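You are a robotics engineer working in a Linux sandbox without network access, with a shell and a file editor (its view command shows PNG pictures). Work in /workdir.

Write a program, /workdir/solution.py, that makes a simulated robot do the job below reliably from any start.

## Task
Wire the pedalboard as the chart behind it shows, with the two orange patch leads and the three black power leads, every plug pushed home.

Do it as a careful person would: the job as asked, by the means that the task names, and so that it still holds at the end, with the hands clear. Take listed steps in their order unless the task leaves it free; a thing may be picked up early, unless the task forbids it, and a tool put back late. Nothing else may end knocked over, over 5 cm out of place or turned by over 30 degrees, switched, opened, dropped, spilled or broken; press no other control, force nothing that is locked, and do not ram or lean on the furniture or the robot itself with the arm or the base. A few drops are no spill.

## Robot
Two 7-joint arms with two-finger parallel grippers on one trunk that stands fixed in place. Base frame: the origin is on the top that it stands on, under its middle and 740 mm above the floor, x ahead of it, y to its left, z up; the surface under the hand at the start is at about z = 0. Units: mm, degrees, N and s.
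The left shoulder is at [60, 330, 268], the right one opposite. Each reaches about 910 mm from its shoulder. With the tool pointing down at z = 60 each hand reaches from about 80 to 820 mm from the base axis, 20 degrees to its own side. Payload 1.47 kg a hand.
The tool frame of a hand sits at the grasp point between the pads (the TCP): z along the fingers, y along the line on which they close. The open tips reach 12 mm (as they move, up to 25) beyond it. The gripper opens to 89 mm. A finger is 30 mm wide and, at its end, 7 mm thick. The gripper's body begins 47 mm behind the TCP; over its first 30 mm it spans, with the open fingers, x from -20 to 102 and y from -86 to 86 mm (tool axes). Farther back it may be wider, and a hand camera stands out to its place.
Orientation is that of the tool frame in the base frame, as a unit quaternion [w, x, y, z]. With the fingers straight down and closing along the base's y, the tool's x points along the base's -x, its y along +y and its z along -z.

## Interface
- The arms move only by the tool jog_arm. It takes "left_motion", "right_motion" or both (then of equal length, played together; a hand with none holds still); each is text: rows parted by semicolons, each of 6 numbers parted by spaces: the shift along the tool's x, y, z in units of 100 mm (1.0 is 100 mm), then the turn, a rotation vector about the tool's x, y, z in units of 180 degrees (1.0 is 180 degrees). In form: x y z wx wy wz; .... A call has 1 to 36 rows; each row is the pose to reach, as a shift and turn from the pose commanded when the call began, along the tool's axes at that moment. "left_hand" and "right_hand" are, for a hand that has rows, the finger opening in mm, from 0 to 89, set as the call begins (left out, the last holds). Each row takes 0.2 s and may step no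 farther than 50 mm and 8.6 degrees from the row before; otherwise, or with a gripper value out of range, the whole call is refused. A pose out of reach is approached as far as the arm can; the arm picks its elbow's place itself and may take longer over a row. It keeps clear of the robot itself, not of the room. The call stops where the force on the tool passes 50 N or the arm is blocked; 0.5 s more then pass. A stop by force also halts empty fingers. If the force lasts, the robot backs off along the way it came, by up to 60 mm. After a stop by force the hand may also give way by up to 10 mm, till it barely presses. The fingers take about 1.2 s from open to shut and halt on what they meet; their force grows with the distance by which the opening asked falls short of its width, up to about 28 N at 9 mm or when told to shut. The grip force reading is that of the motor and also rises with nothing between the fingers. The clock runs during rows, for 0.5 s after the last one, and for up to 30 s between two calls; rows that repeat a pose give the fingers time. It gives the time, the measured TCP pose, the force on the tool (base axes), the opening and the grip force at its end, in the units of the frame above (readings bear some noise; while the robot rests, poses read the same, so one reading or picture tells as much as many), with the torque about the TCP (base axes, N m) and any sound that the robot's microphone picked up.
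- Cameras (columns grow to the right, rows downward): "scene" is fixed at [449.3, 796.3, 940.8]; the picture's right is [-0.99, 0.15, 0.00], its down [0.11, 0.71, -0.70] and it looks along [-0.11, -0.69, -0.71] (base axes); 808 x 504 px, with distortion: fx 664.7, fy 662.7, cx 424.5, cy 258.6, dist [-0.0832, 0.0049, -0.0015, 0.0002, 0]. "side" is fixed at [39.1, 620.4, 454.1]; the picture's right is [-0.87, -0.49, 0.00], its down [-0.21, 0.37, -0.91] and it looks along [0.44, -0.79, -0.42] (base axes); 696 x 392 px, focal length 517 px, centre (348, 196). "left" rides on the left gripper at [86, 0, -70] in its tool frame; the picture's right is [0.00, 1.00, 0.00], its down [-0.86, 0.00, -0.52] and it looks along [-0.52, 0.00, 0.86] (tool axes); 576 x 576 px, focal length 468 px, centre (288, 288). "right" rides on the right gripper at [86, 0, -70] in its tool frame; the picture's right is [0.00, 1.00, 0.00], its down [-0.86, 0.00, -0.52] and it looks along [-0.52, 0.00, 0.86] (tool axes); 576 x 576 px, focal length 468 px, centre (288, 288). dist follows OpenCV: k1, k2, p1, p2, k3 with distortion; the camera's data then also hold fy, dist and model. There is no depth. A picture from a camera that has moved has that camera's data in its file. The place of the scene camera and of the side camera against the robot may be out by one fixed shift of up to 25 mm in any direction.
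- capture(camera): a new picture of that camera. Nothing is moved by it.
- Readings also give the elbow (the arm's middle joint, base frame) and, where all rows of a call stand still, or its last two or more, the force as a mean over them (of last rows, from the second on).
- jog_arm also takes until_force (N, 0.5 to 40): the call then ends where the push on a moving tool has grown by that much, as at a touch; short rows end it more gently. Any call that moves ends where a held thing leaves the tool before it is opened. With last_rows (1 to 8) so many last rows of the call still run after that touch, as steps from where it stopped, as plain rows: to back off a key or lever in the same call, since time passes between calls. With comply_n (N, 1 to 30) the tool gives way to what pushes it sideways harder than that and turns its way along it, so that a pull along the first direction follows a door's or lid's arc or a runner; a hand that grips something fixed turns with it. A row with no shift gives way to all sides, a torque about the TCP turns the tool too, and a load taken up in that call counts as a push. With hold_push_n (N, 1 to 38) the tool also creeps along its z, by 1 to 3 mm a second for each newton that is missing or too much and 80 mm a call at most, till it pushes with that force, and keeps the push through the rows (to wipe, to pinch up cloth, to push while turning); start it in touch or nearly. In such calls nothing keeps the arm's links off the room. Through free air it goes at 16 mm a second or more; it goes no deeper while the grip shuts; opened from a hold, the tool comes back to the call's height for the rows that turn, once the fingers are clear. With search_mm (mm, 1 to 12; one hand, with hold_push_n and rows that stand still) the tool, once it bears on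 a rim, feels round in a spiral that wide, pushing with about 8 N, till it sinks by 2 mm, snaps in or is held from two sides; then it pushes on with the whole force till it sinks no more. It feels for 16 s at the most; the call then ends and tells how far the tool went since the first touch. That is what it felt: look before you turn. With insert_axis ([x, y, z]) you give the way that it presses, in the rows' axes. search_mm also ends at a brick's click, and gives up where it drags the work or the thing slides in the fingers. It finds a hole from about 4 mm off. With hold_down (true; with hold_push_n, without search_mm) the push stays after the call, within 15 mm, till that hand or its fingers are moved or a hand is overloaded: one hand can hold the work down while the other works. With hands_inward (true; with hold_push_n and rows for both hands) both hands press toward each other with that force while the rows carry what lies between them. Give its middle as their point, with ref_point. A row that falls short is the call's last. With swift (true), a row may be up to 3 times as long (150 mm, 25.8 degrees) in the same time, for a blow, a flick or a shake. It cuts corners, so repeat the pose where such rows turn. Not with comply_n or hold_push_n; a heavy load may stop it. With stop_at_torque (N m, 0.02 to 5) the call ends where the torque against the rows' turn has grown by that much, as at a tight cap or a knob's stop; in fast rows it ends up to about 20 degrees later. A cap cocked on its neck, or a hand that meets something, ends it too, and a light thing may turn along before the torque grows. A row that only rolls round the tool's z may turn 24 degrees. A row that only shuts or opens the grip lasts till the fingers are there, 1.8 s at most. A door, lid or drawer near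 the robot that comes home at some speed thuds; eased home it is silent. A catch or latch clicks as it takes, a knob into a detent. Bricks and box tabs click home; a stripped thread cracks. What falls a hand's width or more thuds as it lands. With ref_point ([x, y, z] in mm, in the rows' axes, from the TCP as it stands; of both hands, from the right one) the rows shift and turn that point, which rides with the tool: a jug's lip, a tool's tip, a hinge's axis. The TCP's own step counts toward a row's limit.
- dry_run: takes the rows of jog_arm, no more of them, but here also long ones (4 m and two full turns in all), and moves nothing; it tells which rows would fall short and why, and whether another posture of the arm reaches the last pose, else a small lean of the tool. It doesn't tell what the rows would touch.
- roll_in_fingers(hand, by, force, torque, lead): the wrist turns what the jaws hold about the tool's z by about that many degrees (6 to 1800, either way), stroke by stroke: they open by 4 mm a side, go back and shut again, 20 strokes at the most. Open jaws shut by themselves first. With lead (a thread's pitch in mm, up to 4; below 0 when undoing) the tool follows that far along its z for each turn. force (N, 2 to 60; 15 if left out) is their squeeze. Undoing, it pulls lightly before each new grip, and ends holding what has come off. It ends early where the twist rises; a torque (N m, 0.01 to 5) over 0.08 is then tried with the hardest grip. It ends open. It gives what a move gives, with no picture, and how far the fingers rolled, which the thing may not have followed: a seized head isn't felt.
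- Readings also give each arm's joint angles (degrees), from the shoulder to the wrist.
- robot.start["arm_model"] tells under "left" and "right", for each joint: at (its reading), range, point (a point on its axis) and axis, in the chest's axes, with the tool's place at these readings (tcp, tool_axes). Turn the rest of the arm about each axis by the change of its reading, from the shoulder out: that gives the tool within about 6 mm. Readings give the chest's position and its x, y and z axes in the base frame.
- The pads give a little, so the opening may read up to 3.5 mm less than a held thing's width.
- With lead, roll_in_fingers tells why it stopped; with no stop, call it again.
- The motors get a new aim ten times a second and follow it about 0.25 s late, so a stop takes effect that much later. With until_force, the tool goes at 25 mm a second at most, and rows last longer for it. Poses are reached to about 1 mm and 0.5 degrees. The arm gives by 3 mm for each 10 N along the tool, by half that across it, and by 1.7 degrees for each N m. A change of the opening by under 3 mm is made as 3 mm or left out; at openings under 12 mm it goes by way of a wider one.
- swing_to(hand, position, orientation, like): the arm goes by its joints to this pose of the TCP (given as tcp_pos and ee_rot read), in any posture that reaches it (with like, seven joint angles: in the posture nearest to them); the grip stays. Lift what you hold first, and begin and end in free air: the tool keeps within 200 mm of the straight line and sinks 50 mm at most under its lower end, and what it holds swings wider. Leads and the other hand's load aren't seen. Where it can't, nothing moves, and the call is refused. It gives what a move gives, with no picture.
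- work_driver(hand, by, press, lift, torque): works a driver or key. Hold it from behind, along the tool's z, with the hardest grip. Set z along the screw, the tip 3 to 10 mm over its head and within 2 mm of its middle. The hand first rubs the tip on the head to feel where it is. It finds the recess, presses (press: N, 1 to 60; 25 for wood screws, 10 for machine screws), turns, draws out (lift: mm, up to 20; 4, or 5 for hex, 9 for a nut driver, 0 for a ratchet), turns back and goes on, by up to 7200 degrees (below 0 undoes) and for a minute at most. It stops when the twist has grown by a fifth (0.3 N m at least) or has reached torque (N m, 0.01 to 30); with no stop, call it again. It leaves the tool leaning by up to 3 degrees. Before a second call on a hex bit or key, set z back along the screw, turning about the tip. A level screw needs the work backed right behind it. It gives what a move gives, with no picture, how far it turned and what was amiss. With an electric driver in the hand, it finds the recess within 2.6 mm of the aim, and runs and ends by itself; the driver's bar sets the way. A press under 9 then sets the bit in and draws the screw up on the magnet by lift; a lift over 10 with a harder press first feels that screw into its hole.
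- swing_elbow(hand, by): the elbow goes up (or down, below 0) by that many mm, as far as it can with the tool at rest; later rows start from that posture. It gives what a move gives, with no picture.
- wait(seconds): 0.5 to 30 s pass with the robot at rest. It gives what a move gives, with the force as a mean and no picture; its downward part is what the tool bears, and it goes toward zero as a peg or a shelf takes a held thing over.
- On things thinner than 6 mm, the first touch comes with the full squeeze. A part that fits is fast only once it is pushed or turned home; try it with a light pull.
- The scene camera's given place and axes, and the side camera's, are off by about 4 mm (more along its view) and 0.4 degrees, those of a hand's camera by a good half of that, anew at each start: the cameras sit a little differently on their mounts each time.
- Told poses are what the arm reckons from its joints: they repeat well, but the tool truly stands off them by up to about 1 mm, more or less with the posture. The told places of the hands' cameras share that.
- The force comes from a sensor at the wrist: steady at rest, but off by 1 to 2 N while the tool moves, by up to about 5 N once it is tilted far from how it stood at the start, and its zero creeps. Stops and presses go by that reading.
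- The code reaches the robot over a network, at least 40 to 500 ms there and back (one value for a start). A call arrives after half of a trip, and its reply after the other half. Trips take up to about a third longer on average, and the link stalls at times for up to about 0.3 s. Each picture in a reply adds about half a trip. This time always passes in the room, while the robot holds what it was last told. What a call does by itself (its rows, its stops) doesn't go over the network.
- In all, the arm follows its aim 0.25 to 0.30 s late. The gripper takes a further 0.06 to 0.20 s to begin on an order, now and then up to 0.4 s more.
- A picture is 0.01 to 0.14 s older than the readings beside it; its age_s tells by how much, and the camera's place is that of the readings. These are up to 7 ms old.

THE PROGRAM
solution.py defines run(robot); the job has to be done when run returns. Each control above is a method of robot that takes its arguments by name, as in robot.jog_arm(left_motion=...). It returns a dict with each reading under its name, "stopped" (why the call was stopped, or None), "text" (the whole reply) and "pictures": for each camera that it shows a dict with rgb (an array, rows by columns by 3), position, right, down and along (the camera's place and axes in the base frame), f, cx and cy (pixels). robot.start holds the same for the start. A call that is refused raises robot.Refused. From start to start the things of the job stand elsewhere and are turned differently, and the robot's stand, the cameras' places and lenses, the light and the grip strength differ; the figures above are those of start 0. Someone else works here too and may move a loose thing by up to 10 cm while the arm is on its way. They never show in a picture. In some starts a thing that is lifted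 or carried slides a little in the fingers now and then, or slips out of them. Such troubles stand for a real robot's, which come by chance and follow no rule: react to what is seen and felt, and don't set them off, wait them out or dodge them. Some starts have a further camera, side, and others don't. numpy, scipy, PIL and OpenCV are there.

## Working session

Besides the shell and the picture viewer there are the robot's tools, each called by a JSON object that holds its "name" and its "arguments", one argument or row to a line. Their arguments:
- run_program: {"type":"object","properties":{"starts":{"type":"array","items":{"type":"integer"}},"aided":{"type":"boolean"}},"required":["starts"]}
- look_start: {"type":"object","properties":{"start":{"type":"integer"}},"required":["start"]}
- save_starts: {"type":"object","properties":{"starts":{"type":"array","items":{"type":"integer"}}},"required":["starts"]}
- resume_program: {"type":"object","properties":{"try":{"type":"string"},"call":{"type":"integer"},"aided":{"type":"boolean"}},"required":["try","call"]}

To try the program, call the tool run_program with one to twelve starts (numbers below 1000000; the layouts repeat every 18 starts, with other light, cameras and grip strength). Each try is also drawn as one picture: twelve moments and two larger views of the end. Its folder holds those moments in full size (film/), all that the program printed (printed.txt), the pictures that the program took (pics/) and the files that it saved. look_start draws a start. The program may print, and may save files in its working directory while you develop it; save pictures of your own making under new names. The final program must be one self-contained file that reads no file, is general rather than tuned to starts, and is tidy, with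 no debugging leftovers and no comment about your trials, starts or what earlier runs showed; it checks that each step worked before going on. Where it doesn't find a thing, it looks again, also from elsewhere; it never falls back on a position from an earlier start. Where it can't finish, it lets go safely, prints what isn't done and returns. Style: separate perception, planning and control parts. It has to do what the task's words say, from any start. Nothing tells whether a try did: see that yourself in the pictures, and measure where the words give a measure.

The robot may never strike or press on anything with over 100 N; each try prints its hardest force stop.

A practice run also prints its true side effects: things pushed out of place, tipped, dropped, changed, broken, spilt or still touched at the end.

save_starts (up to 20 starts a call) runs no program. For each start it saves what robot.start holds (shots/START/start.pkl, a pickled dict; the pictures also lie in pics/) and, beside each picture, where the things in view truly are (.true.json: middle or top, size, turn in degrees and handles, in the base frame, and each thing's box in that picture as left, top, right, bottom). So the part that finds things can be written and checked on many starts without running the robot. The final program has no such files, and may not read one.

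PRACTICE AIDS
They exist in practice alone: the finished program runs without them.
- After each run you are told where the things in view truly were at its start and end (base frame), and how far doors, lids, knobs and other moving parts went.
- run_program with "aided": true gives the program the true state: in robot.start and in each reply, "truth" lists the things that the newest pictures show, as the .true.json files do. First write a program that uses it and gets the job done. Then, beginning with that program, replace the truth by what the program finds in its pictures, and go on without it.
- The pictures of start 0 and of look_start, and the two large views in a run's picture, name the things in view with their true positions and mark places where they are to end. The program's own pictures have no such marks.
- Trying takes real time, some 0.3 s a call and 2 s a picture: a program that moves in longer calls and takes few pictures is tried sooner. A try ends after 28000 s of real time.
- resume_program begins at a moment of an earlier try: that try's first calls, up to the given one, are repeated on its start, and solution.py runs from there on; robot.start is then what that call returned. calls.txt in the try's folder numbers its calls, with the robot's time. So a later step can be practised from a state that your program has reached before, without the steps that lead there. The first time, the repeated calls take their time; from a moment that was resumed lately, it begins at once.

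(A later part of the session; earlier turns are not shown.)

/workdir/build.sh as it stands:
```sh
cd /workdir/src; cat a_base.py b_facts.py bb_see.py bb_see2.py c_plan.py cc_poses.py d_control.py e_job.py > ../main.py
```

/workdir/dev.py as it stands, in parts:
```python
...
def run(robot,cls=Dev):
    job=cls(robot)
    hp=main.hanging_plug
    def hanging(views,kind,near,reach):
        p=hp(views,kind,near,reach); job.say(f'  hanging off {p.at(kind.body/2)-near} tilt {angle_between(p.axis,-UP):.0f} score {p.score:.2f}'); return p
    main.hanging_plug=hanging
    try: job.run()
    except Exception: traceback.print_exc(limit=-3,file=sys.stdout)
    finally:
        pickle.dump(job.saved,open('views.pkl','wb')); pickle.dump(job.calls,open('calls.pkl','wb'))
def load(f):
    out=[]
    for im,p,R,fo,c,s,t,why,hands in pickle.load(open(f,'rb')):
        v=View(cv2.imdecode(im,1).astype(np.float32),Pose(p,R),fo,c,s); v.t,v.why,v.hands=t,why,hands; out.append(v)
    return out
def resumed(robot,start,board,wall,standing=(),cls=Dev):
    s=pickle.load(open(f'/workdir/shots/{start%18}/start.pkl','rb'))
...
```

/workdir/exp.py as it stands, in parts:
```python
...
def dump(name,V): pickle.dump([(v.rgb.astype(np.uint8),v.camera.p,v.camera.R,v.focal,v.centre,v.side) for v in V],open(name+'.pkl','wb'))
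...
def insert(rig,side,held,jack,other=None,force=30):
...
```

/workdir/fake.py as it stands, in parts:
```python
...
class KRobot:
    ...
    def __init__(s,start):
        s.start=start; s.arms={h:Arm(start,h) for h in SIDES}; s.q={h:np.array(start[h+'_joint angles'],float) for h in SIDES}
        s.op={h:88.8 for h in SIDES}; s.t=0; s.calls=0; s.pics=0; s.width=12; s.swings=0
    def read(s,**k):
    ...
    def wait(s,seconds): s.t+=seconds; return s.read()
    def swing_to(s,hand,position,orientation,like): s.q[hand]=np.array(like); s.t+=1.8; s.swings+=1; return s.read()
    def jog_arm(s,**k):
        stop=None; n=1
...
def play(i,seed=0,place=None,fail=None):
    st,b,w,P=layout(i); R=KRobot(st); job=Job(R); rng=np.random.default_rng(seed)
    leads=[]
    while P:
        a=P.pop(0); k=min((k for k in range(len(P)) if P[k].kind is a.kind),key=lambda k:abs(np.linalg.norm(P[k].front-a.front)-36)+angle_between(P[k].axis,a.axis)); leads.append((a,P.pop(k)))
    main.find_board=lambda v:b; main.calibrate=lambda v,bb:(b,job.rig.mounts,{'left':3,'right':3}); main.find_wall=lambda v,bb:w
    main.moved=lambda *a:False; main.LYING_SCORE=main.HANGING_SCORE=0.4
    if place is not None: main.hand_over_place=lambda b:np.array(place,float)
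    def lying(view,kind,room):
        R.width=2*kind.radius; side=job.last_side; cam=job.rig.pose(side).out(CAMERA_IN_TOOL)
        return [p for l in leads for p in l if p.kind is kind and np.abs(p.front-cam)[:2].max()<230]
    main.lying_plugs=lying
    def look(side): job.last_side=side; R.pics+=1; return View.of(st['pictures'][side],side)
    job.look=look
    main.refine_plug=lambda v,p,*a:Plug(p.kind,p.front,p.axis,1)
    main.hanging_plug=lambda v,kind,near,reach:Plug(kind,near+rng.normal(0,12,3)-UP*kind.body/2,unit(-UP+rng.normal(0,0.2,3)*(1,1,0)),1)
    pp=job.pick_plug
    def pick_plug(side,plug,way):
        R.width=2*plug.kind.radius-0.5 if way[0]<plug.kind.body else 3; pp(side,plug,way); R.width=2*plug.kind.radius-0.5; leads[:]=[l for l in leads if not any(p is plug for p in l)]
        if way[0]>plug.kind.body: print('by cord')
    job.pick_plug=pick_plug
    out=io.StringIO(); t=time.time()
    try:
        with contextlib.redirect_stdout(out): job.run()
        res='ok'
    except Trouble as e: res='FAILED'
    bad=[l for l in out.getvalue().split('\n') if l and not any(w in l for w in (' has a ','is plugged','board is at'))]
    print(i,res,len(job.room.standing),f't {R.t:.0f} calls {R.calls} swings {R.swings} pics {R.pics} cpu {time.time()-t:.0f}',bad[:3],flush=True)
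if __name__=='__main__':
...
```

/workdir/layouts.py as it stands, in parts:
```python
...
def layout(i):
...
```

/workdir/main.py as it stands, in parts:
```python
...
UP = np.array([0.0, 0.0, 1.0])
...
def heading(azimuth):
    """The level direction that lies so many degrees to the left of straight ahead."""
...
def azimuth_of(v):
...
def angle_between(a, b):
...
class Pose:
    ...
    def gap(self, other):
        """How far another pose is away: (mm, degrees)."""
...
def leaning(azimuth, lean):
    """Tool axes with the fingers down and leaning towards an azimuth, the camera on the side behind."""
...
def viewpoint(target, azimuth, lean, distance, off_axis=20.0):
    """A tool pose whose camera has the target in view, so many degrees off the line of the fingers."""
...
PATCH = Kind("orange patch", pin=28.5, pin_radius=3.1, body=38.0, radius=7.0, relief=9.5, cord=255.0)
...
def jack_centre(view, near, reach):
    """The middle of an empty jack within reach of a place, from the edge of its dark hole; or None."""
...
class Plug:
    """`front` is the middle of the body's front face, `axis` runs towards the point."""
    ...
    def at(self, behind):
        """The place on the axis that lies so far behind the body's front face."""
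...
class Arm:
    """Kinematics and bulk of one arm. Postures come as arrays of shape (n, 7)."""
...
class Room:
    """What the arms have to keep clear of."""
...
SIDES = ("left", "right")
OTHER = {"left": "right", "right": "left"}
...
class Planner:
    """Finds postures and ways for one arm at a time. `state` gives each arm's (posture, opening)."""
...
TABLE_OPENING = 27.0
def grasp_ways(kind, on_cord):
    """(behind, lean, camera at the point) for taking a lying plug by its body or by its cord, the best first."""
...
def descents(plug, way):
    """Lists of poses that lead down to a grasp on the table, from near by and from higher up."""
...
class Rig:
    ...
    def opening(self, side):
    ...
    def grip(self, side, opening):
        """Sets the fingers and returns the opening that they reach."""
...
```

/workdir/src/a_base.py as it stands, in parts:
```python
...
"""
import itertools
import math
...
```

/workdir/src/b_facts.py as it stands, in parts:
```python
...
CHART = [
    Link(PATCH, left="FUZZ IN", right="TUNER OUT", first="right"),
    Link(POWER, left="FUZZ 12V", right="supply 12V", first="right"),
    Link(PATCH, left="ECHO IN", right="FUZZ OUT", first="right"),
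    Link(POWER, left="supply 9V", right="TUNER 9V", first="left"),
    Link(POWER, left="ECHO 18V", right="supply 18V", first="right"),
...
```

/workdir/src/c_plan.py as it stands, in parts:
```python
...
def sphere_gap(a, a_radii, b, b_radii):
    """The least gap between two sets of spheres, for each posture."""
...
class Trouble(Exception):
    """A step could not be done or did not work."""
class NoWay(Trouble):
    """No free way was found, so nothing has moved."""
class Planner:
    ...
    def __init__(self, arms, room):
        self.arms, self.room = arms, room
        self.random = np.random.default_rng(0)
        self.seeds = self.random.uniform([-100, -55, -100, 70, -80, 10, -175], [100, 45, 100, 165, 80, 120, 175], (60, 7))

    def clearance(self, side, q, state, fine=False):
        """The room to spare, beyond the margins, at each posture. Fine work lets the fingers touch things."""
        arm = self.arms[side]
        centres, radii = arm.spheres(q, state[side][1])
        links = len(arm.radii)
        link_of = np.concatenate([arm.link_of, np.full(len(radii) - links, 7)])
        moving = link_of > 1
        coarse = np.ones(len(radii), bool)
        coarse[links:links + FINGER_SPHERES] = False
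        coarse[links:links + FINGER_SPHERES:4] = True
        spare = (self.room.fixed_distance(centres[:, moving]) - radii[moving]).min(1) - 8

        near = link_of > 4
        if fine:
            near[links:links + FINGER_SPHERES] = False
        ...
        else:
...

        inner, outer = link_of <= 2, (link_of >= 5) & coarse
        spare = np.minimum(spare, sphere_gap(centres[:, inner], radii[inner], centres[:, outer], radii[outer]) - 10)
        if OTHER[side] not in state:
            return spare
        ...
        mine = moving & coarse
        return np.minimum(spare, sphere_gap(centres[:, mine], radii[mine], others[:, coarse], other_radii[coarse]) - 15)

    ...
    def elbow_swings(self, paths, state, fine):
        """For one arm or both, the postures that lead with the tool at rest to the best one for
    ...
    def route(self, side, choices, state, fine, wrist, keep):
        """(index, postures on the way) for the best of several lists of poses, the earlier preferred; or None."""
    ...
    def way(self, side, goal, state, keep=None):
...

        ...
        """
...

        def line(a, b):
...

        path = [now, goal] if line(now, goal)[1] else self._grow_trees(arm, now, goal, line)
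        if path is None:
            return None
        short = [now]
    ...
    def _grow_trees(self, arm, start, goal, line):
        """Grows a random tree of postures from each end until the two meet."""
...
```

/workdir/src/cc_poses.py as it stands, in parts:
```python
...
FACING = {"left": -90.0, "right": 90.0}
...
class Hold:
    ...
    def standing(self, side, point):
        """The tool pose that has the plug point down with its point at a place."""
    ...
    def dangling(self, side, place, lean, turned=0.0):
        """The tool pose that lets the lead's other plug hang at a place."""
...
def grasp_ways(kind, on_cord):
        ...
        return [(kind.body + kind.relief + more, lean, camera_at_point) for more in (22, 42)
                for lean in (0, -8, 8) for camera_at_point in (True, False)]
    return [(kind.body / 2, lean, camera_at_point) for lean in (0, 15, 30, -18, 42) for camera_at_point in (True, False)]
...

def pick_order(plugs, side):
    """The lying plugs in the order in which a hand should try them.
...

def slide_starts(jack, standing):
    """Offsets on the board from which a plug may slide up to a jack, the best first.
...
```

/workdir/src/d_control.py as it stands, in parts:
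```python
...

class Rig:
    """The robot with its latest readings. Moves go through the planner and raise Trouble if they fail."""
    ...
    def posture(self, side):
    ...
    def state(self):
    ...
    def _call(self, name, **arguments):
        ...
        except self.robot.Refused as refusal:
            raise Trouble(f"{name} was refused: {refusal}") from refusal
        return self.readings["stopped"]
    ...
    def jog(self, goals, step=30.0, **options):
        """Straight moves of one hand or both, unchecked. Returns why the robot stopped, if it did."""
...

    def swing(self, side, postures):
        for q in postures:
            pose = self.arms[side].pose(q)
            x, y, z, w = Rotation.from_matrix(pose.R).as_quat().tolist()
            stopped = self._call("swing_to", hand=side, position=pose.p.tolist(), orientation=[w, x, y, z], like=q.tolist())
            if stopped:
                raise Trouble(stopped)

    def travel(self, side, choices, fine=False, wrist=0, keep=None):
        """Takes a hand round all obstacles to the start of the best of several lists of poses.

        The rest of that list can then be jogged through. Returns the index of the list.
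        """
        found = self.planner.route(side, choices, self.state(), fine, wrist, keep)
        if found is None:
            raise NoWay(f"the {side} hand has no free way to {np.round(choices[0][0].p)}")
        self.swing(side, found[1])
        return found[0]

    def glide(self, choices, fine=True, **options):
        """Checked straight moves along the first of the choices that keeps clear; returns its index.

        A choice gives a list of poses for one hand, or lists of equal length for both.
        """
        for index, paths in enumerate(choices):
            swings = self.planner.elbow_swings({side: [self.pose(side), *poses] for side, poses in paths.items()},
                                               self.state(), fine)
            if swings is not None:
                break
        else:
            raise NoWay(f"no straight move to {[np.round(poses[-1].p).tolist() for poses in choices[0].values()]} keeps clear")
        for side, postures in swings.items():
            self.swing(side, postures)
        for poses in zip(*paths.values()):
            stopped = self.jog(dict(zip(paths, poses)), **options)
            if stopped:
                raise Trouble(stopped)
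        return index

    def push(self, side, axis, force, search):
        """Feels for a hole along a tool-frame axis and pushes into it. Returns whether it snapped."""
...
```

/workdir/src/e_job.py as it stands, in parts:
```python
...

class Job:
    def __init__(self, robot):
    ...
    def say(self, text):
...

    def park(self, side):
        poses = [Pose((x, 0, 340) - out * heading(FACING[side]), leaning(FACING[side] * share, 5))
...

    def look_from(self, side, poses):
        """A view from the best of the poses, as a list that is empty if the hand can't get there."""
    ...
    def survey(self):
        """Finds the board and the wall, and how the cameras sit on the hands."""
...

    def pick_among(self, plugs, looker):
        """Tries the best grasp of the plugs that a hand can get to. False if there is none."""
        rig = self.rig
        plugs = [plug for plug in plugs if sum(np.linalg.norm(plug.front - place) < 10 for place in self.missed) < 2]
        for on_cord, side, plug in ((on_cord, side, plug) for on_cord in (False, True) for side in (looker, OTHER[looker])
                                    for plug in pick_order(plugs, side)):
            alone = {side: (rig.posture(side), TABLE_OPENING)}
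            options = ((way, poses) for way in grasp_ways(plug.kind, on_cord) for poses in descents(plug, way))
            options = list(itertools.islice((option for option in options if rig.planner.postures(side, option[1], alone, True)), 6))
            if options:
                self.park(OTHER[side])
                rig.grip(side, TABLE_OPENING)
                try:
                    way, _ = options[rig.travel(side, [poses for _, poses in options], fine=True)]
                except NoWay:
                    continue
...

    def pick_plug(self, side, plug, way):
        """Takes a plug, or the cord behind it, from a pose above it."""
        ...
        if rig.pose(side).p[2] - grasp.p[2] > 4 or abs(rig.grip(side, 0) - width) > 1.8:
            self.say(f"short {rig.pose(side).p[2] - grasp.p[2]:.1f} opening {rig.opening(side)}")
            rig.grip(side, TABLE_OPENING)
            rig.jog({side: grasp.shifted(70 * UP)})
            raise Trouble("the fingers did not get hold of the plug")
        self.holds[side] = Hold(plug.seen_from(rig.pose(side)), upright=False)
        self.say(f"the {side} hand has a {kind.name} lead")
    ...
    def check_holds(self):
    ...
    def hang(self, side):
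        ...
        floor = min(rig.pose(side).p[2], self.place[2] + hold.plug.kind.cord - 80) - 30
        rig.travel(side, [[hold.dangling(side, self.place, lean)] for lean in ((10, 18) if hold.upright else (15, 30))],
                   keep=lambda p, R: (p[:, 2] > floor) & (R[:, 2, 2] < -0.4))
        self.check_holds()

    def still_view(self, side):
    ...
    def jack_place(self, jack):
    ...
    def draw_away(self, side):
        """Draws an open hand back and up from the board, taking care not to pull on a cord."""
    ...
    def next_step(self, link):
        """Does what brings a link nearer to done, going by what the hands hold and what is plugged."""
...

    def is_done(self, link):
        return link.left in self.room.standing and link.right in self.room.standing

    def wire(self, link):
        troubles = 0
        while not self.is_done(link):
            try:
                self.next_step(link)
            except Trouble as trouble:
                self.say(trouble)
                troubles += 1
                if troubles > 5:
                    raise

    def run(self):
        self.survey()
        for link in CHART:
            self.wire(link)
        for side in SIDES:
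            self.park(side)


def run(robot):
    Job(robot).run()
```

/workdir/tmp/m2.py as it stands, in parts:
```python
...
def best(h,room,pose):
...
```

View /workdir/tmp/a.png

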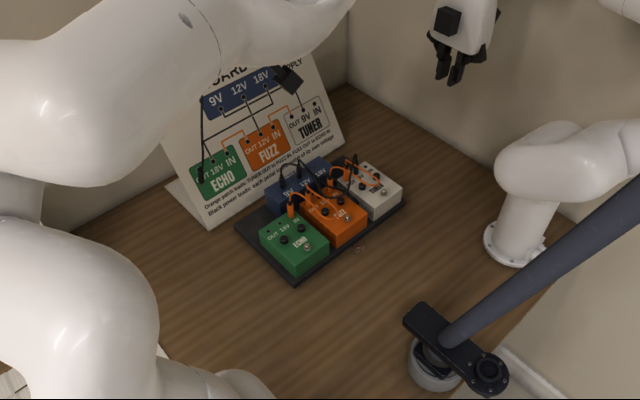

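```bash
cd /workdir && python3 - <<'E'
s=open('src/c_plan.py').read()
s=s.replace('''        self.arms, self.room = arms, room
''','''        self.arms, self.room = arms, room
        self.caution = 0.0
''')
s=s.replace('''        spare = np.minimum(spare, sphere_gap(centres[:, inner], radii[inner], centres[:, outer], radii[outer]) - 10)
''','''        own = sphere_gap(centres[:, inner], radii[inner], centres[:, outer], radii[outer])
        spare = np.minimum(spare, own - (12 if fine else 19) - self.caution)
''').replace("other_radii[coarse]) - 15)","other_radii[coarse]) - 15 - self.caution)").replace("radii[moving]).min(1) - 8\n","radii[moving]).min(1) - 8 - self.caution / 2\n")
s=s.replace('''        path = [now, goal] if line(now, goal)[1] else self._grow_trees(arm, now, goal, line)
        if path is None:
''','''        middle, roll = (now + goal) / 2, np.arange(7) == 6
        detours = [[], [np.where(roll, now, goal)], [np.where(roll, goal, now)],
                   [np.where(roll, now, middle), np.where(roll, goal, middle)]]
        paths = ([now, *detour, goal] for detour in detours)
        path = next((path for path in paths if all(line(a, b)[1] for a, b in zip(path, path[1:]))), None)
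        path = path or self._grow_trees(arm, now, goal, line)
        if path is None:
''')
open('src/c_plan.py','w').write(s)

s=open('src/d_control.py').read()
a=s.index('    def swing(self'); b=s.index('    def push(self')
s=s[:a]+'''    def swing(self, side, postures):
        """Moves an arm by its joints through the postures, in smaller steps where the robot refuses a whole one."""
        for q in postures:
            pose = self.arms[side].pose(q)
            x, y, z, w = Rotation.from_matrix(pose.R).as_quat().tolist()
            try:
                stopped = self._call("swing_to", hand=side, position=pose.p.tolist(), orientation=[w, x, y, z], like=q.tolist())
            except Refusal:
                if np.abs(q - self.posture(side)).max() < 15:
                    raise
                self.swing(side, [(q + self.posture(side)) / 2, q])
            else:
                if stopped:
                    raise Trouble(stopped)

    def _with_growing_caution(self, move):
        """Makes a planned move, planning it anew with wider margins whenever the robot refuses it."""
        try:
            for self.planner.caution in (0, 10, 22, 36):
                with contextlib.suppress(Refusal):
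                    return move()
        finally:
            self.planner.caution = 0
        raise NoWay("the robot refuses the move")

    def travel(self, side, choices, fine=False, wrist=0, keep=None):
        """Takes a hand round all obstacles to the start of the best of several lists of poses.

        The rest of that list can then be jogged through. Returns the index of the list.
        """
        def move():
            found = self.planner.route(side, choices, self.state(), fine, wrist, keep)
            if found is None:
                raise NoWay(f"the {side} hand has no free way to {np.round(choices[0][0].p)}")
            self.swing(side, found[1])
            return found[0]

        return self._with_growing_caution(move)

    def glide(self, choices, fine=True, **options):
        """Checked straight moves along the first of the choices that keeps clear; returns its index.

        A choice gives a list of poses for one hand, or lists of equal length for both.
        """
        def set_elbows():
            for index, paths in enumerate(choices):
                whole = {side: [self.pose(side), *poses] for side, poses in paths.items()}
                swings = self.planner.elbow_swings(whole, self.state(), fine)
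                if swings is not None:
                    for side, postures in swings.items():
                        self.swing(side, postures)
                    return index
            raise NoWay(f"no straight move to {[np.round(poses[-1].p).tolist() for poses in choices[0].values()]} keeps clear")

        chosen = self._with_growing_caution(set_elbows)
        for poses in zip(*choices[chosen].values()):
            stopped = self.jog(dict(zip(choices[chosen], poses)), **options)
            if stopped:
                raise Trouble(stopped)
        return chosen

'''+s[b:]
s=s.replace('raise Trouble(f"{name} was refused','raise Refusal(f"{name} was refused')
s=s.replace('class Rig:','''class Refusal(Trouble):
    """The robot refused a call."""


class Rig:''')
open('src/d_control.py','w').write(s)
s=open('src/a_base.py').read()
s=s.replace("import itertools","import contextlib\nimport itertools")
open('src/a_base.py','w').write(s)
s=open('fake.py').read()
s=s.replace("    def swing_to(s,hand,position,orientation,like): s.q","""    def swing_to(s,hand,position,orientation,like):
        s.log.append((hand,np.array(position),np.array(like)-s.q[hand])); s.q""")
s=s.replace("s.swings=0","s.swings=0; s.log=[]")
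s=s.replace("    out=io.StringIO()","""    hg=job.hang; hangs=[]
    def hang(side):
        n=len(R.log); hg(side); L=R.log[n:]
        if L: hangs.append(f"{side[0]}{len(L)}:{sum(np.abs(d[:6]).max() for _,_,d in L):.0f}/{sum(abs(d[6]) for _,_,d in L):.0f}/x{max(p[0] for _,p,_ in L):.0f}")
    job.hang=hang
    out=io.StringIO()""").replace("bad[:3],flush","bad[:3],' '.join(hangs),flush")
open('fake.py','w').write(s)
E
sh build.sh; (timeout 550 python3 fake.py 0,1,2,3,4,5,6,7,8 > tmp/fa.txt &  timeout 550 python3 fake.py 10,11,12,13,14,15,16,17,9 > tmp/fb.txt; wait); cat tmp/fa.txt tmp/fb.txt
```

```text
0 ok 10 t 516 calls 308 swings 101 pics 66 cpu 9 [] r2:30/283/x250 l1:24/129/x250 r1:25/48/x250 l2:18/297/x317 l1:21/44/x250
1 ok 10 t 514 calls 308 swings 101 pics 66 cpu 11 [] r1:27/16/x250 l2:29/230/x250 r1:20/66/x250 l2:19/273/x290 l5:213/53/x303
2 ok 10 t 521 calls 311 swings 104 pics 66 cpu 9 [] r1:22/39/x250 l1:21/103/x250 r3:108/39/x394 l3:19/301/x250 l2:32/284/x250
3 ok 10 t 516 calls 308 swings 101 pics 66 cpu 9 [] r3:32/264/x250 l2:18/271/x250 r2:58/11/x347 l2:20/282/x347 l1:20/33/x250
4 ok 10 t 510 calls 305 swings 98 pics 66 cpu 9 [] r2:23/262/x250 l2:23/292/x250 r1:32/29/x250 l2:20/288/x285 l1:19/46/x250
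5 ok 10 t 504 calls 302 swings 95 pics 66 cpu 10 [] r2:50/41/x365 l1:21/115/x250 r1:31/58/x250 l1:18/109/x250 l2:18/270/x286
6 ok 10 t 498 calls 299 swings 92 pics 66 cpu 12 ['by cord'] r1:25/50/x250 l2:26/264/x250 r2:58/39/x266 l1:32/73/x250 l1:30/92/x250
7 ok 10 t 531 calls 317 swings 110 pics 66 cpu 9 [] r2:14/271/x250 l2:22/240/x250 r6:173/93/x421 l2:16/260/x260 l1:19/144/x250
8 ok 10 t 515 calls 309 swings 102 pics 66 cpu 9 [] r2:14/273/x250 l2:22/291/x261 r1:41/52/x250 l2:18/293/x250 l2:19/257/x250
10 ok 10 t 518 calls 309 swings 102 pics 66 cpu 9 [] r2:40/80/x334 l1:21/134/x250 r1:24/84/x250 l2:17/269/x250 l1:18/24/x250
11 ok 10 t 501 calls 299 swings 92 pics 66 cpu 10 [] r2:17/277/x250 l2:18/231/x250 r1:39/23/x250 l2:24/258/x250 l2:28/256/x250
12 ok 10 t 533 calls 318 swings 111 pics 66 cpu 11 [] r7:215/87/x465 l1:32/40/x250 r2:55/15/x352 l2:33/243/x254 l4:231/45/x488
13 ok 10 t 517 calls 309 swings 102 pics 66 cpu 10 [] r2:84/43/x350 l1:28/71/x250 r1:24/68/x250 l2:20/293/x250 l2:25/269/x287
14 ok 10 t 520 calls 312 swings 105 pics 66 cpu 9 [] r2:25/281/x352 l2:26/287/x250 r1:28/81/x250 l2:22/280/x267 l5:218/53/x269
15 ok 10 t 508 calls 304 swings 97 pics 66 cpu 10 [] r1:18/66/x250 l2:18/295/x250 r1:37/39/x250 l1:20/27/x250 l1:18/57/x250
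16 ok 10 t 515 calls 307 swings 100 pics 66 cpu 9 [] r2:14/278/x254 l2:18/251/x343 r2:80/18/x357 l2:11/240/x257 l2:18/269/x254
17 ok 10 t 515 calls 308 swings 101 pics 66 cpu 9 [] r1:43/36/x250 l1:20/92/x250 r1:36/57/x250 l2:18/273/x267 l2:21/250/x250
9 FAILED 4 t 477 calls 316 swings 157 pics 72 cpu 71 ['263 s: no orange patch lead is to be seen where a hand can take it', '306 s: no orange patch lead is to be seen where a hand can take it', '349 s: no orange patch lead is to be seen where a hand can take it'] r2:66/31/x355 l2:16/254/x291
```

```bash
cd /workdir && cat > tmp/f2.py <<'E'
import sys; sys.path.insert(0,'/workdir')
from layouts import *
for i in range(18):
    st,b,w,P=layout(i); arms={h:Arm(st,h) for h in SIDES}; pl=Planner(arms,Room(w,b)); out=[]
    for p in P:
        side='right' if p.kind is PATCH else 'left'; state={side:(np.array([10,-15,15,125,0,65,0.]),TABLE_OPENING)}; best=[]
        for on_cord in (False,True):
            r=[]
            for way in grasp_ways(p.kind,on_cord):
                for poses in descents(p,way):
                    f=pl.postures(side,poses,state,True)
                    if f: r.append((f[0][0],way,f[0][1])); break
            best.append(max(r,key=lambda x:x[0]) if r else None)
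        if best[0] is None or best[0][0]<10: print(i,side,p.at(p.kind.body/2)[:2],round(azimuth_of(p.axis)),'wall',w,[(round(x[0]),x[1],x[2]) if x else None for x in best],flush=True)
E
timeout 570 python3 tmp/f2.py
```

```text
0 right [ 193. -269.] 177 wall -538 [(-9, (19.0, 30, True), array([  30.,  -30.,  -19.,  166.,   -0.,   71., -161.])), (13, (69.5, 8, True), array([   8.,  -43.,    8.,  174.,   10.,   57., -169.]))]
1 right [ 291. -272.] 170 wall -488 [None, None]
2 right [ 420. -401.] 154 wall -488 [(4, (19.0, 0, False), array([-90., -32.,  80., 146.,  43.,  50., -18.])), None]
4 right [ 265. -415.] -169 wall -488 [(0, (19.0, 42, False), array([-98., -18.,  89., 144.,   1.,  75., -27.])), (11, (89.5, 0, False), array([-41., -27.,  30., 164.,  20.,  42., -40.]))]
5 right [ 194. -376.] 159 wall -593 [None, (9, (89.5, 8, False), array([-20., -36.,  -0., 170.,  -0.,  54.,   1.]))]
6 right [ 172. -378.] 158 wall -478 [(-12, (19.0, 30, False), array([-61., -43.,  43., 168.,  22.,  79., -22.])), (-20, (89.5, 8, True), array([-38., -44.,  19., 173.,  15.,  58., 168.]))]
6 right [ 158. -411.] 158 wall -478 [None, None]
6 left [102.  70.] 173 wall -478 [None, (15, (80.5, 0, False), array([ 53., -23.,  17., 163.,  11.,  40.,  53.]))]
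6 left [98. 34.] 173 wall -478 [None, (15, (80.5, 0, False), array([ 58., -16.,  14., 157.,   6.,  38.,  60.]))]
7 right [ 209. -353.] 142 wall -488 [(1, (19.0, 30, False), array([-62., -36.,  43., 164.,  28.,  79.,  -7.])), (-1, (69.5, 8, True), array([ -29.,  -42.,   13.,  173.,   13.,   57., -170.]))]
7 right [ 186. -381.] 142 wall -488 [None, (-25, (69.5, 8, True), array([-56., -51.,  34., 174.,  29.,  64., 168.]))]
8 right [ 199. -229.] 177 wall -488 [(2, (19.0, 15, True), array([  10.,  -45.,   20.,  173.,   23.,   66., -166.])), (17, (69.5, 8, True), array([   6.,  -39.,   21.,  170.,   20.,   56., -168.]))]
9 right [ 186. -313.] 168 wall -633 [None, None]
9 right [ 179. -348.] 168 wall -633 [None, None]
11 right [ 220. -264.] 163 wall -573 [(4, (19.0, 15, True), array([  10.,  -43.,    4.,  173.,   12.,   63., -156.])), None]
11 right [ 209. -299.] 163 wall -573 [(-33, (19.0, 0, False), array([ 116.,   43., -128.,  166., -138.,  -52.,  147.])), None]
12 right [ 181. -260.] -165 wall -488 [(-17, (19.0, 30, True), array([ 141.,   60., -114.,  162.,   41.,   93.,  146.])), (2, (89.5, 8, True), array([ -4., -42.,  32., 170.,  25.,  59., 169.]))]
12 right [ 356. -443.] -167 wall -488 [None, None]
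13 right [ 393. -279.] 172 wall -488 [None, (21, (69.5, -8, True), array([   5.,   -7.,    2.,  151.,   -4.,   28., -162.]))]
13 right [ 342. -416.] 149 wall -488 [(-17, (19.0, 0, True), array([-77., -43.,  65., 159.,  49.,  55., 158.])), None]
13 right [ 324. -446.] 149 wall -488 [None, None]
15 right [ 227. -255.] -177 wall -488 [(6, (19.0, 15, False), array([  7., -38.,  15., 170.,  14.,  63.,   6.])), (-41, (69.5, -8, False), array([ 117.,   52., -133.,  145., -138.,  -73.,  138.]))]
15 left [403. 131.] 166 wall -488 [None, (29, (80.5, -8, True), array([  10.,    6.,   18.,  136.,   -7.,   30., -160.]))]
16 right [ 366. -405.] -180 wall -488 [(3, (19.0, 30, False), array([ 58.,  16., -70., 132.,   8.,  72., -20.])), (-1, (69.5, 0, False), array([-84., -23.,  74., 148.,  32.,  44., -36.]))]
16 right [ 366. -441.] -180 wall -488 [None, None]
17 right [ 214. -332.] -178 wall -538 [(-21, (19.0, 15, False), array([-29., -52.,  34., 173.,  25.,  72., -23.])), None]
```

```bash
cd /workdir && python3 - <<'E'
import cv2,numpy as np,json
a=[cv2.imread(f'shots/{i}/pics/000_{c}.png') for i,c in ((9,'scene'),(9,'right'),(6,'scene'),(6,'right'))]
a=[cv2.resize(x,(int(x.shape[1]*560/x.shape[0]),560)) for x in a]
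r=[np.hstack(a[:2]),np.hstack(a[2:])]; w=max(x.shape[1] for x in r)
cv2.imwrite('tmp/a.png',np.vstack([np.pad(x,((0,0),(0,w-x.shape[1]),(0,0))) for x in r]))
for i in (9,6):
  seen=set()
  for c in ('scene','right','left'):
    for t in json.load(open(f'shots/{i}/pics/000_{c}.true.json'))['things']:
        k=(t['name'],tuple(t['centre']))
        if 'orange' in t['name'] and k not in seen: seen.add(k); print(i,k,t.get('corners'))
E
```

```text
9 ('orange patch lead', (259.0, -369.0, 4.0)) [[205.0, -353.0, 7.0], [298.0, -410.0, 2.0], [311.0, -393.0, 3.0], [212.0, -318.0, 7.0]]
9 ('orange patch plug', (177.0, -311.0, 7.0)) None
9 ('orange patch plug', (170.0, -346.0, 7.0)) None
9 ('orange patch lead', (350.0, -561.0, 3.0)) [[284.0, -555.0, 7.0], [393.0, -594.0, 2.0], [404.0, -571.0, 2.0], [297.0, -521.0, 7.0]]
9 ('orange patch plug', (264.0, -508.0, 7.0)) None
9 ('orange patch plug', (251.0, -541.0, 7.0)) None
6 ('orange patch lead', (385.0, -309.0, 3.0)) [[321.0, -293.0, 7.0], [322.0, -329.0, 7.0], [438.0, -322.0, 2.0], [439.0, -297.0, 2.0]]
6 ('orange patch plug', (285.0, -294.0, 7.0)) None
6 ('orange patch plug', (286.0, -330.0, 7.0)) None
6 ('orange patch lead', (248.0, -428.0, 3.0)) [[183.0, -421.0, 7.0], [291.0, -461.0, 2.0], [303.0, -439.0, 2.0], [196.0, -387.0, 7.0]]
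6 ('orange patch plug', (163.0, -374.0, 7.0)) None
6 ('orange patch plug', (149.0, -407.0, 7.0)) None
```

View /workdir/tmp/a.png

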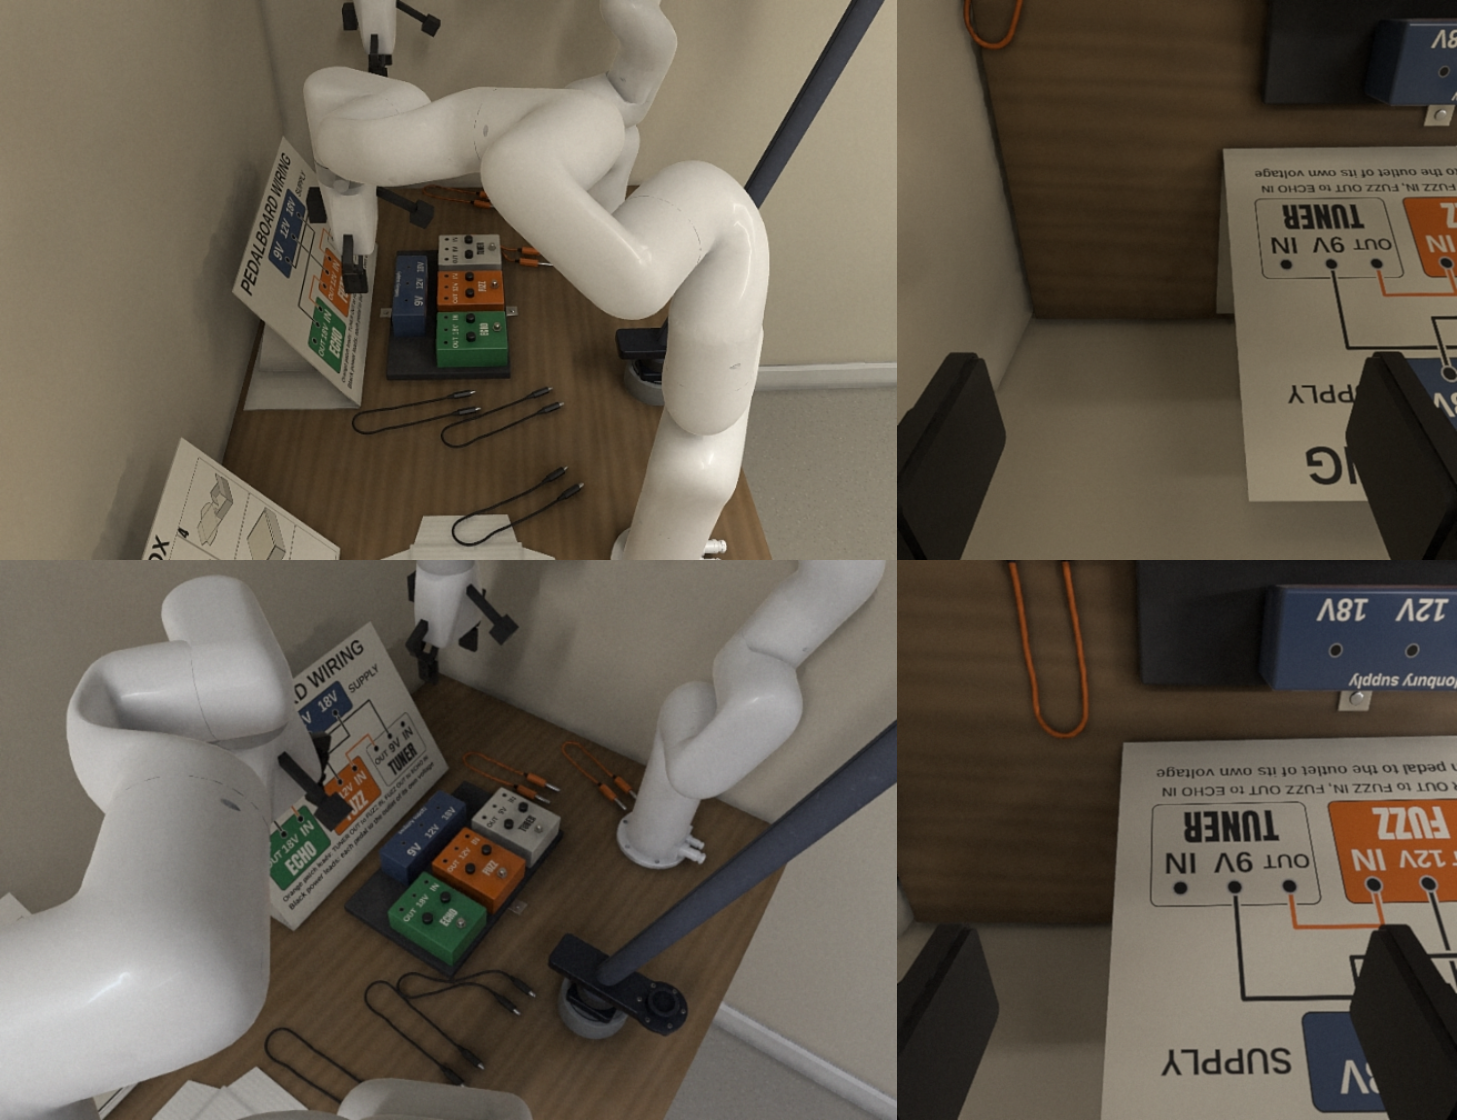

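```bash
cd /workdir && python3 - <<'E'
s=open('src/cc_poses.py').read()
a=s.index('def pick_order'); b=s.index('def slide_starts')
s=s[:a]+'''def bends_well(plug, plugs, side):
    """Whether a lead that this hand lifts by this plug will have its loop lean towards the robot.

    A cord keeps the bend that it lay in; lifted by its other plug, it leans over the supply's jacks.
    """
    partner = plug.front + 36 * np.sign(FACING[side]) * np.cross(UP, plug.axis)
    return any(np.linalg.norm(other.front - partner) < 12 and angle_between(other.axis, plug.axis) < 15 for other in plugs)


def rank_grasps(planner, plugs, side, posture, on_cord):
    """(plug, ways with their descents) for each lying plug that a hand can take, the best first."""
    alone, ranked = {side: (posture, TABLE_OPENING)}, []
    for plug in plugs:
        options = []
        for rank, way in enumerate(grasp_ways(plug.kind, on_cord)):
            for poses in descents(plug, way):
                found = planner.postures(side, poses, alone, fine=True)
                if found:
                    options.append((found[0][0] - 2.5 * rank, way, poses))
                    break
            if options and options[-1][0] > 15:
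                break
        if options:
            options.sort(key=lambda option: -option[0])
            merit = min(options[0][0], 15) + 100 * plug.score + 28 * bends_well(plug, plugs, side)
            ranked.append((merit, plug, [option[1:] for option in options]))
    return [entry[1:] for entry in sorted(ranked, key=lambda entry: -entry[0])]


def rest_poses(side, high):
    """Poses in which a hand is out of the other's way; from the high ones it leaves its own side of the table free."""
    stands = (((240, 450, 600), 1), ((300, 400, 680), 1.5), ((300, 340, 700), 2)) if high else (
        ((280, 300, 340), 1), ((280, 300, 340), 1.4), ((240, 250, 340), 1.7), ((220, 200, 340), 2))
    return [Pose((x, 0, z) - out * heading(FACING[side]), leaning(FACING[side] * share, 5)) for (x, out, z), share in stands]


'''+s[b:]
s=s.replace("for camera_at_point in (True, False)]","for camera_at_point in (False, True)]")
open('src/cc_poses.py','w').write(s)

s=open('src/e_job.py').read()
a=s.index('    def park('); b=s.index('    def look_from')
s=s[:a]+'''    def park(self, side, high=False):
        poses = rest_poses(side, high)
        if all(self.rig.pose(side).gap(pose)[0] > 10 for pose in poses):
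            self.rig.travel(side, [[pose] for pose in poses], wrist=1)

'''+s[b:]
a=s.index('    def pick_among'); b=s.index('    def pick_plug')
s=s[:a]+'''    def pick_among(self, plugs, looker):
        """Tries the best grasp of the plugs that a hand can get to. False if there is none."""
        rig = self.rig
        plugs = [plug for plug in plugs if sum(np.linalg.norm(plug.front - place) < 10 for place in self.missed) < 2]
        for on_cord, side in itertools.product((False, True), (looker, OTHER[looker])):
            for plug, options in rank_grasps(rig.planner, plugs, side, rig.posture(side), on_cord):
                with contextlib.suppress(NoWay):
                    self.park(OTHER[side], high=plug.front @ heading(FACING[side]) > 40)
                    rig.grip(side, TABLE_OPENING)
                    way, _ = options[rig.travel(side, [poses for _, poses in options], fine=True)]
                    self.pick_plug(side, plug, way)
                    return True
        return False

'''+s[b:]
s=s.replace('''        rig.travel(side, [[hold.dangling(side, self.place, lean)] for lean in ((10, 18) if hold.upright else (15, 30))],
                   keep=lambda p, R: (p[:, 2] > floor) & (R[:, 2, 2] < -0.4))
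        self.check_holds()
''','''        ahead = max(rig.pose(side).p[0] + 20, self.room.board.p[0], 350)
        goals = [[hold.dangling(side, self.place, lean, turned)]
                 for turned in (0, 25, -25) for lean in ((10, 18) if hold.upright else (15, 30))]
        try:
            rig.travel(side, goals, keep=lambda p, R: (p[:, 2] > floor) & (p[:, 0] < ahead) & (R[:, 2, 2] < -0.4))
        except NoWay:
            rig.travel(side, goals, keep=lambda p, R: p[:, 2] > floor - 80)
        self.check_holds()
''')
s=s.replace('''            self.say(f"short {rig.pose(side).p[2] - grasp.p[2]:.1f} opening {rig.opening(side)}")
''','')
s=s.replace('''raise Trouble("the fingers did not get hold of the plug")
        self.holds''','''raise Trouble(f"the fingers did not get hold of the plug at {np.round(plug.front)}")
        self.holds''')
a=s.index('    def is_done')
s=s[:a]+'''    def is_done(self, link):
        return link.left in self.room.standing and link.right in self.room.standing

    def inspect(self):
        """Looks at the board from both sides, and strikes off the plugs whose jacks are seen to be empty."""
        for side in SIDES:
            self.park(side)
        for side in SIDES:
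            middle = self.room.board.out((25, -60 * np.sign(FACING[side]), 0))
            for view in self.look_from(side, [viewpoint(middle, FACING[side], lean, far) for lean, far in ((0, 300), (5, 340))]):
                for jack in list(self.room.standing):
                    if jack_centre(view, self.jack_place(jack), 1.5) is not None:
                        self.say(f"{jack} is empty")
                        del self.room.standing[jack]
            self.park(side)

    def wire(self, link):
        """Works on a link till it is done or has gone wrong too often."""
        troubles = 0
        while not self.is_done(link) and troubles < MOST_TROUBLES:
            try:
                self.next_step(link)
            except Trouble as trouble:
                self.say(trouble)
                troubles += 1
        self.let_go()

    def let_go(self):
        """Sets down what the hands still hold, as low as they can get, and opens them."""
        for side, hold in list(self.holds.items()):
            pose = self.rig.pose(side)
            with contextlib.suppress(Trouble):
                self.rig.glide([{side: [Pose(pose.p * (1, 1, 0) + height * UP, pose.R)]} for height in range(70, 400, 40)], until_force=6)
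            self.rig.grip(side, 2 * hold.plug.kind.radius + 10)
            del self.holds[side]
            with contextlib.suppress(Trouble):
                self.draw_away(side)
                self.park(side)

    def run(self):
        self.survey()
        for _ in range(2):
            for link in CHART:
                self.wire(link)
            self.inspect()
            if all(map(self.is_done, CHART)):
                break


def run(robot):
    job = Job(robot)
    try:
        job.run()
    except Trouble as trouble:
        job.say(trouble)
        with contextlib.suppress(Trouble):
            job.let_go()
    for link in CHART:
        if not job.is_done(link):
            print(f"not done: the {link.kind.name} lead from {link.right} to {link.left}")
'''
s=s.replace("class Job:","MOST_TROUBLES = 6\n\n\nclass Job:")
open('src/e_job.py','w').write(s)
s=open('fake.py').read()
s=s.replace("main.moved=","main.jack_centre=lambda *a:None; main.moved=").replace("Plug(k,","Plug(k,")
open('fake.py','w').write(s)
s=open('dev.py').read()
s=s.replace("    main.hanging_plug=hanging\n","""    main.hanging_plug=hanging
    lp=main.lying_plugs; rp=main.refine_plug
    def lying(view,kind,room):
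        P=lp(view,kind,room); job.say('  lying '+' '.join(f'{p.front[0]:.0f},{p.front[1]:.0f}:{p.score:.2f}' for p in P)); return P
    main.lying_plugs=lying
    def refine(views,plug,*a):
        p=rp(views,plug,*a)
        if sys._getframe(1).f_code.co_name=='pick_plug': job.say(f'  close {p.front} moved {np.linalg.norm(p.front-plug.front):.1f} score {p.score:.2f} way {sys._getframe(1).f_locals["way"]}')
        return p
    main.refine_plug=refine
""")
s=s.replace("    finally:\n        pickle.dump(job.saved","    finally:\n        print('standing',len(job.room.standing)); print('_'*2600); pickle.dump(job.saved")
open('dev.py','w').write(s)
E
sh build.sh; (timeout 550 python3 fake.py 0,1,2,3,4,5,6,7,8 > tmp/fa.txt &  timeout 550 python3 fake.py 9,10,11,12,13,14,15,16,17 > tmp/fb.txt; wait); cat tmp/fa.txt tmp/fb.txt
```

```text
0 ok 10 t 518 calls 309 swings 102 pics 68 cpu 9 [] r1:24/46/x250 l1:24/129/x250 r1:39/65/x250 l1:18/63/x250 l1:21/44/x250
1 ok 10 t 520 calls 310 swings 103 pics 68 cpu 10 [] r1:32/13/x250 l1:17/128/x250 r1:21/64/x250 l1:19/87/x250 l1:27/90/x250
2 ok 10 t 532 calls 317 swings 110 pics 68 cpu 11 [] r1:22/39/x250 l1:21/103/x250 r3:82/77/x436 l1:18/53/x250 l1:32/63/x250
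3 ok 10 t 525 calls 313 swings 106 pics 68 cpu 12 [] r2:54/13/x347 l1:18/89/x250 r2:27/267/x250 l1:18/77/x250 l1:31/35/x250
4 ok 10 t 519 calls 310 swings 103 pics 68 cpu 11 [] r1:25/94/x250 l1:23/68/x250 r1:41/25/x250 l1:20/74/x250 l1:31/45/x250
5 ok 10 t 513 calls 307 swings 100 pics 68 cpu 14 [] r3:71/41/x316 l1:18/109/x250 r1:31/58/x250 l1:18/90/x250 l1:21/115/x250
6 ok 10 t 511 calls 307 swings 100 pics 68 cpu 17 ['by cord'] r1:24/63/x250 l1:34/93/x250 r2:63/35/x267 l1:40/69/x250 l1:30/92/x250
7 ok 10 t 524 calls 313 swings 106 pics 68 cpu 12 [] r1:26/86/x250 l1:22/118/x250 r2:68/56/x276 l1:15/97/x250 l1:19/144/x250
8 ok 10 t 520 calls 310 swings 103 pics 68 cpu 11 [] r1:28/63/x250 l1:22/70/x250 r2:14/275/x250 l1:31/66/x250 l1:15/101/x250
9 ok 8 t 1259 calls 802 swings 481 pics 142 cpu 150 ['288 s: no orange patch lead is to be seen where a hand can take it', '356 s: no orange patch lead is to be seen where a hand can take it', '424 s: no orange patch lead is to be seen where a hand can take it'] r3:75/35/x314 l1:16/106/x250 l1:21/131/x250 l1:26/109/x250
10 ok 10 t 532 calls 317 swings 110 pics 68 cpu 11 [] r3:82/80/x274 l1:21/134/x250 r2:40/80/x334 l1:25/92/x250 l1:20/27/x250
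11 ok 10 t 518 calls 308 swings 101 pics 68 cpu 12 [] r2:51/14/x273 l1:12/127/x250 r2:17/274/x250 l1:24/103/x250 l1:15/98/x250
12 ok 10 t 525 calls 312 swings 105 pics 68 cpu 15 [] r2:42/38/x334 l1:33/114/x250 r1:29/50/x250 l1:22/104/x250 l1:32/40/x250
13 ok 10 t 523 calls 312 swings 105 pics 68 cpu 12 [] r1:24/68/x250 l1:28/71/x250 r2:84/43/x350 l1:20/66/x250 l1:25/92/x250
14 ok 10 t 522 calls 312 swings 105 pics 68 cpu 13 [] r1:24/78/x250 l1:24/73/x250 r1:28/81/x250 l1:22/79/x250 l1:36/87/x250
15 ok 10 t 520 calls 310 swings 103 pics 68 cpu 13 [] r1:26/51/x250 l1:16/62/x250 r1:19/68/x250 l1:20/31/x250 l1:18/57/x250
16 ok 10 t 522 calls 311 swings 104 pics 68 cpu 13 [] r1:15/85/x250 l1:22/112/x250 r2:57/29/x359 l1:12/119/x250 l1:24/94/x250
17 ok 10 t 518 calls 310 swings 103 pics 68 cpu 13 [] r1:36/57/x250 l1:20/92/x250 r1:36/39/x250 l1:18/87/x250 l1:31/103/x250
```

```bash
cd /workdir && ls && wc -l src/*.py main.py dev.py fake.py && cat build.sh
```

```text
__pycache__
build.sh
crop.py
dev.py
devlib.py
exp.py
fake.py
layouts.py
main.py
mont.py
pics
runs
shots
solution.py
src
start0
tmp
   102 src/a_base.py
    58 src/b_facts.py
   163 src/bb_see.py
   214 src/bb_see2.py
   403 src/c_plan.py
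   136 src/cc_poses.py
   142 src/d_control.py
   414 src/e_job.py
  1632 main.py
    91 dev.py
    66 fake.py
  3421 total
cd /workdir/src; cat a_base.py b_facts.py bb_see.py bb_see2.py c_plan.py cc_poses.py d_control.py e_job.py > ../main.py
```

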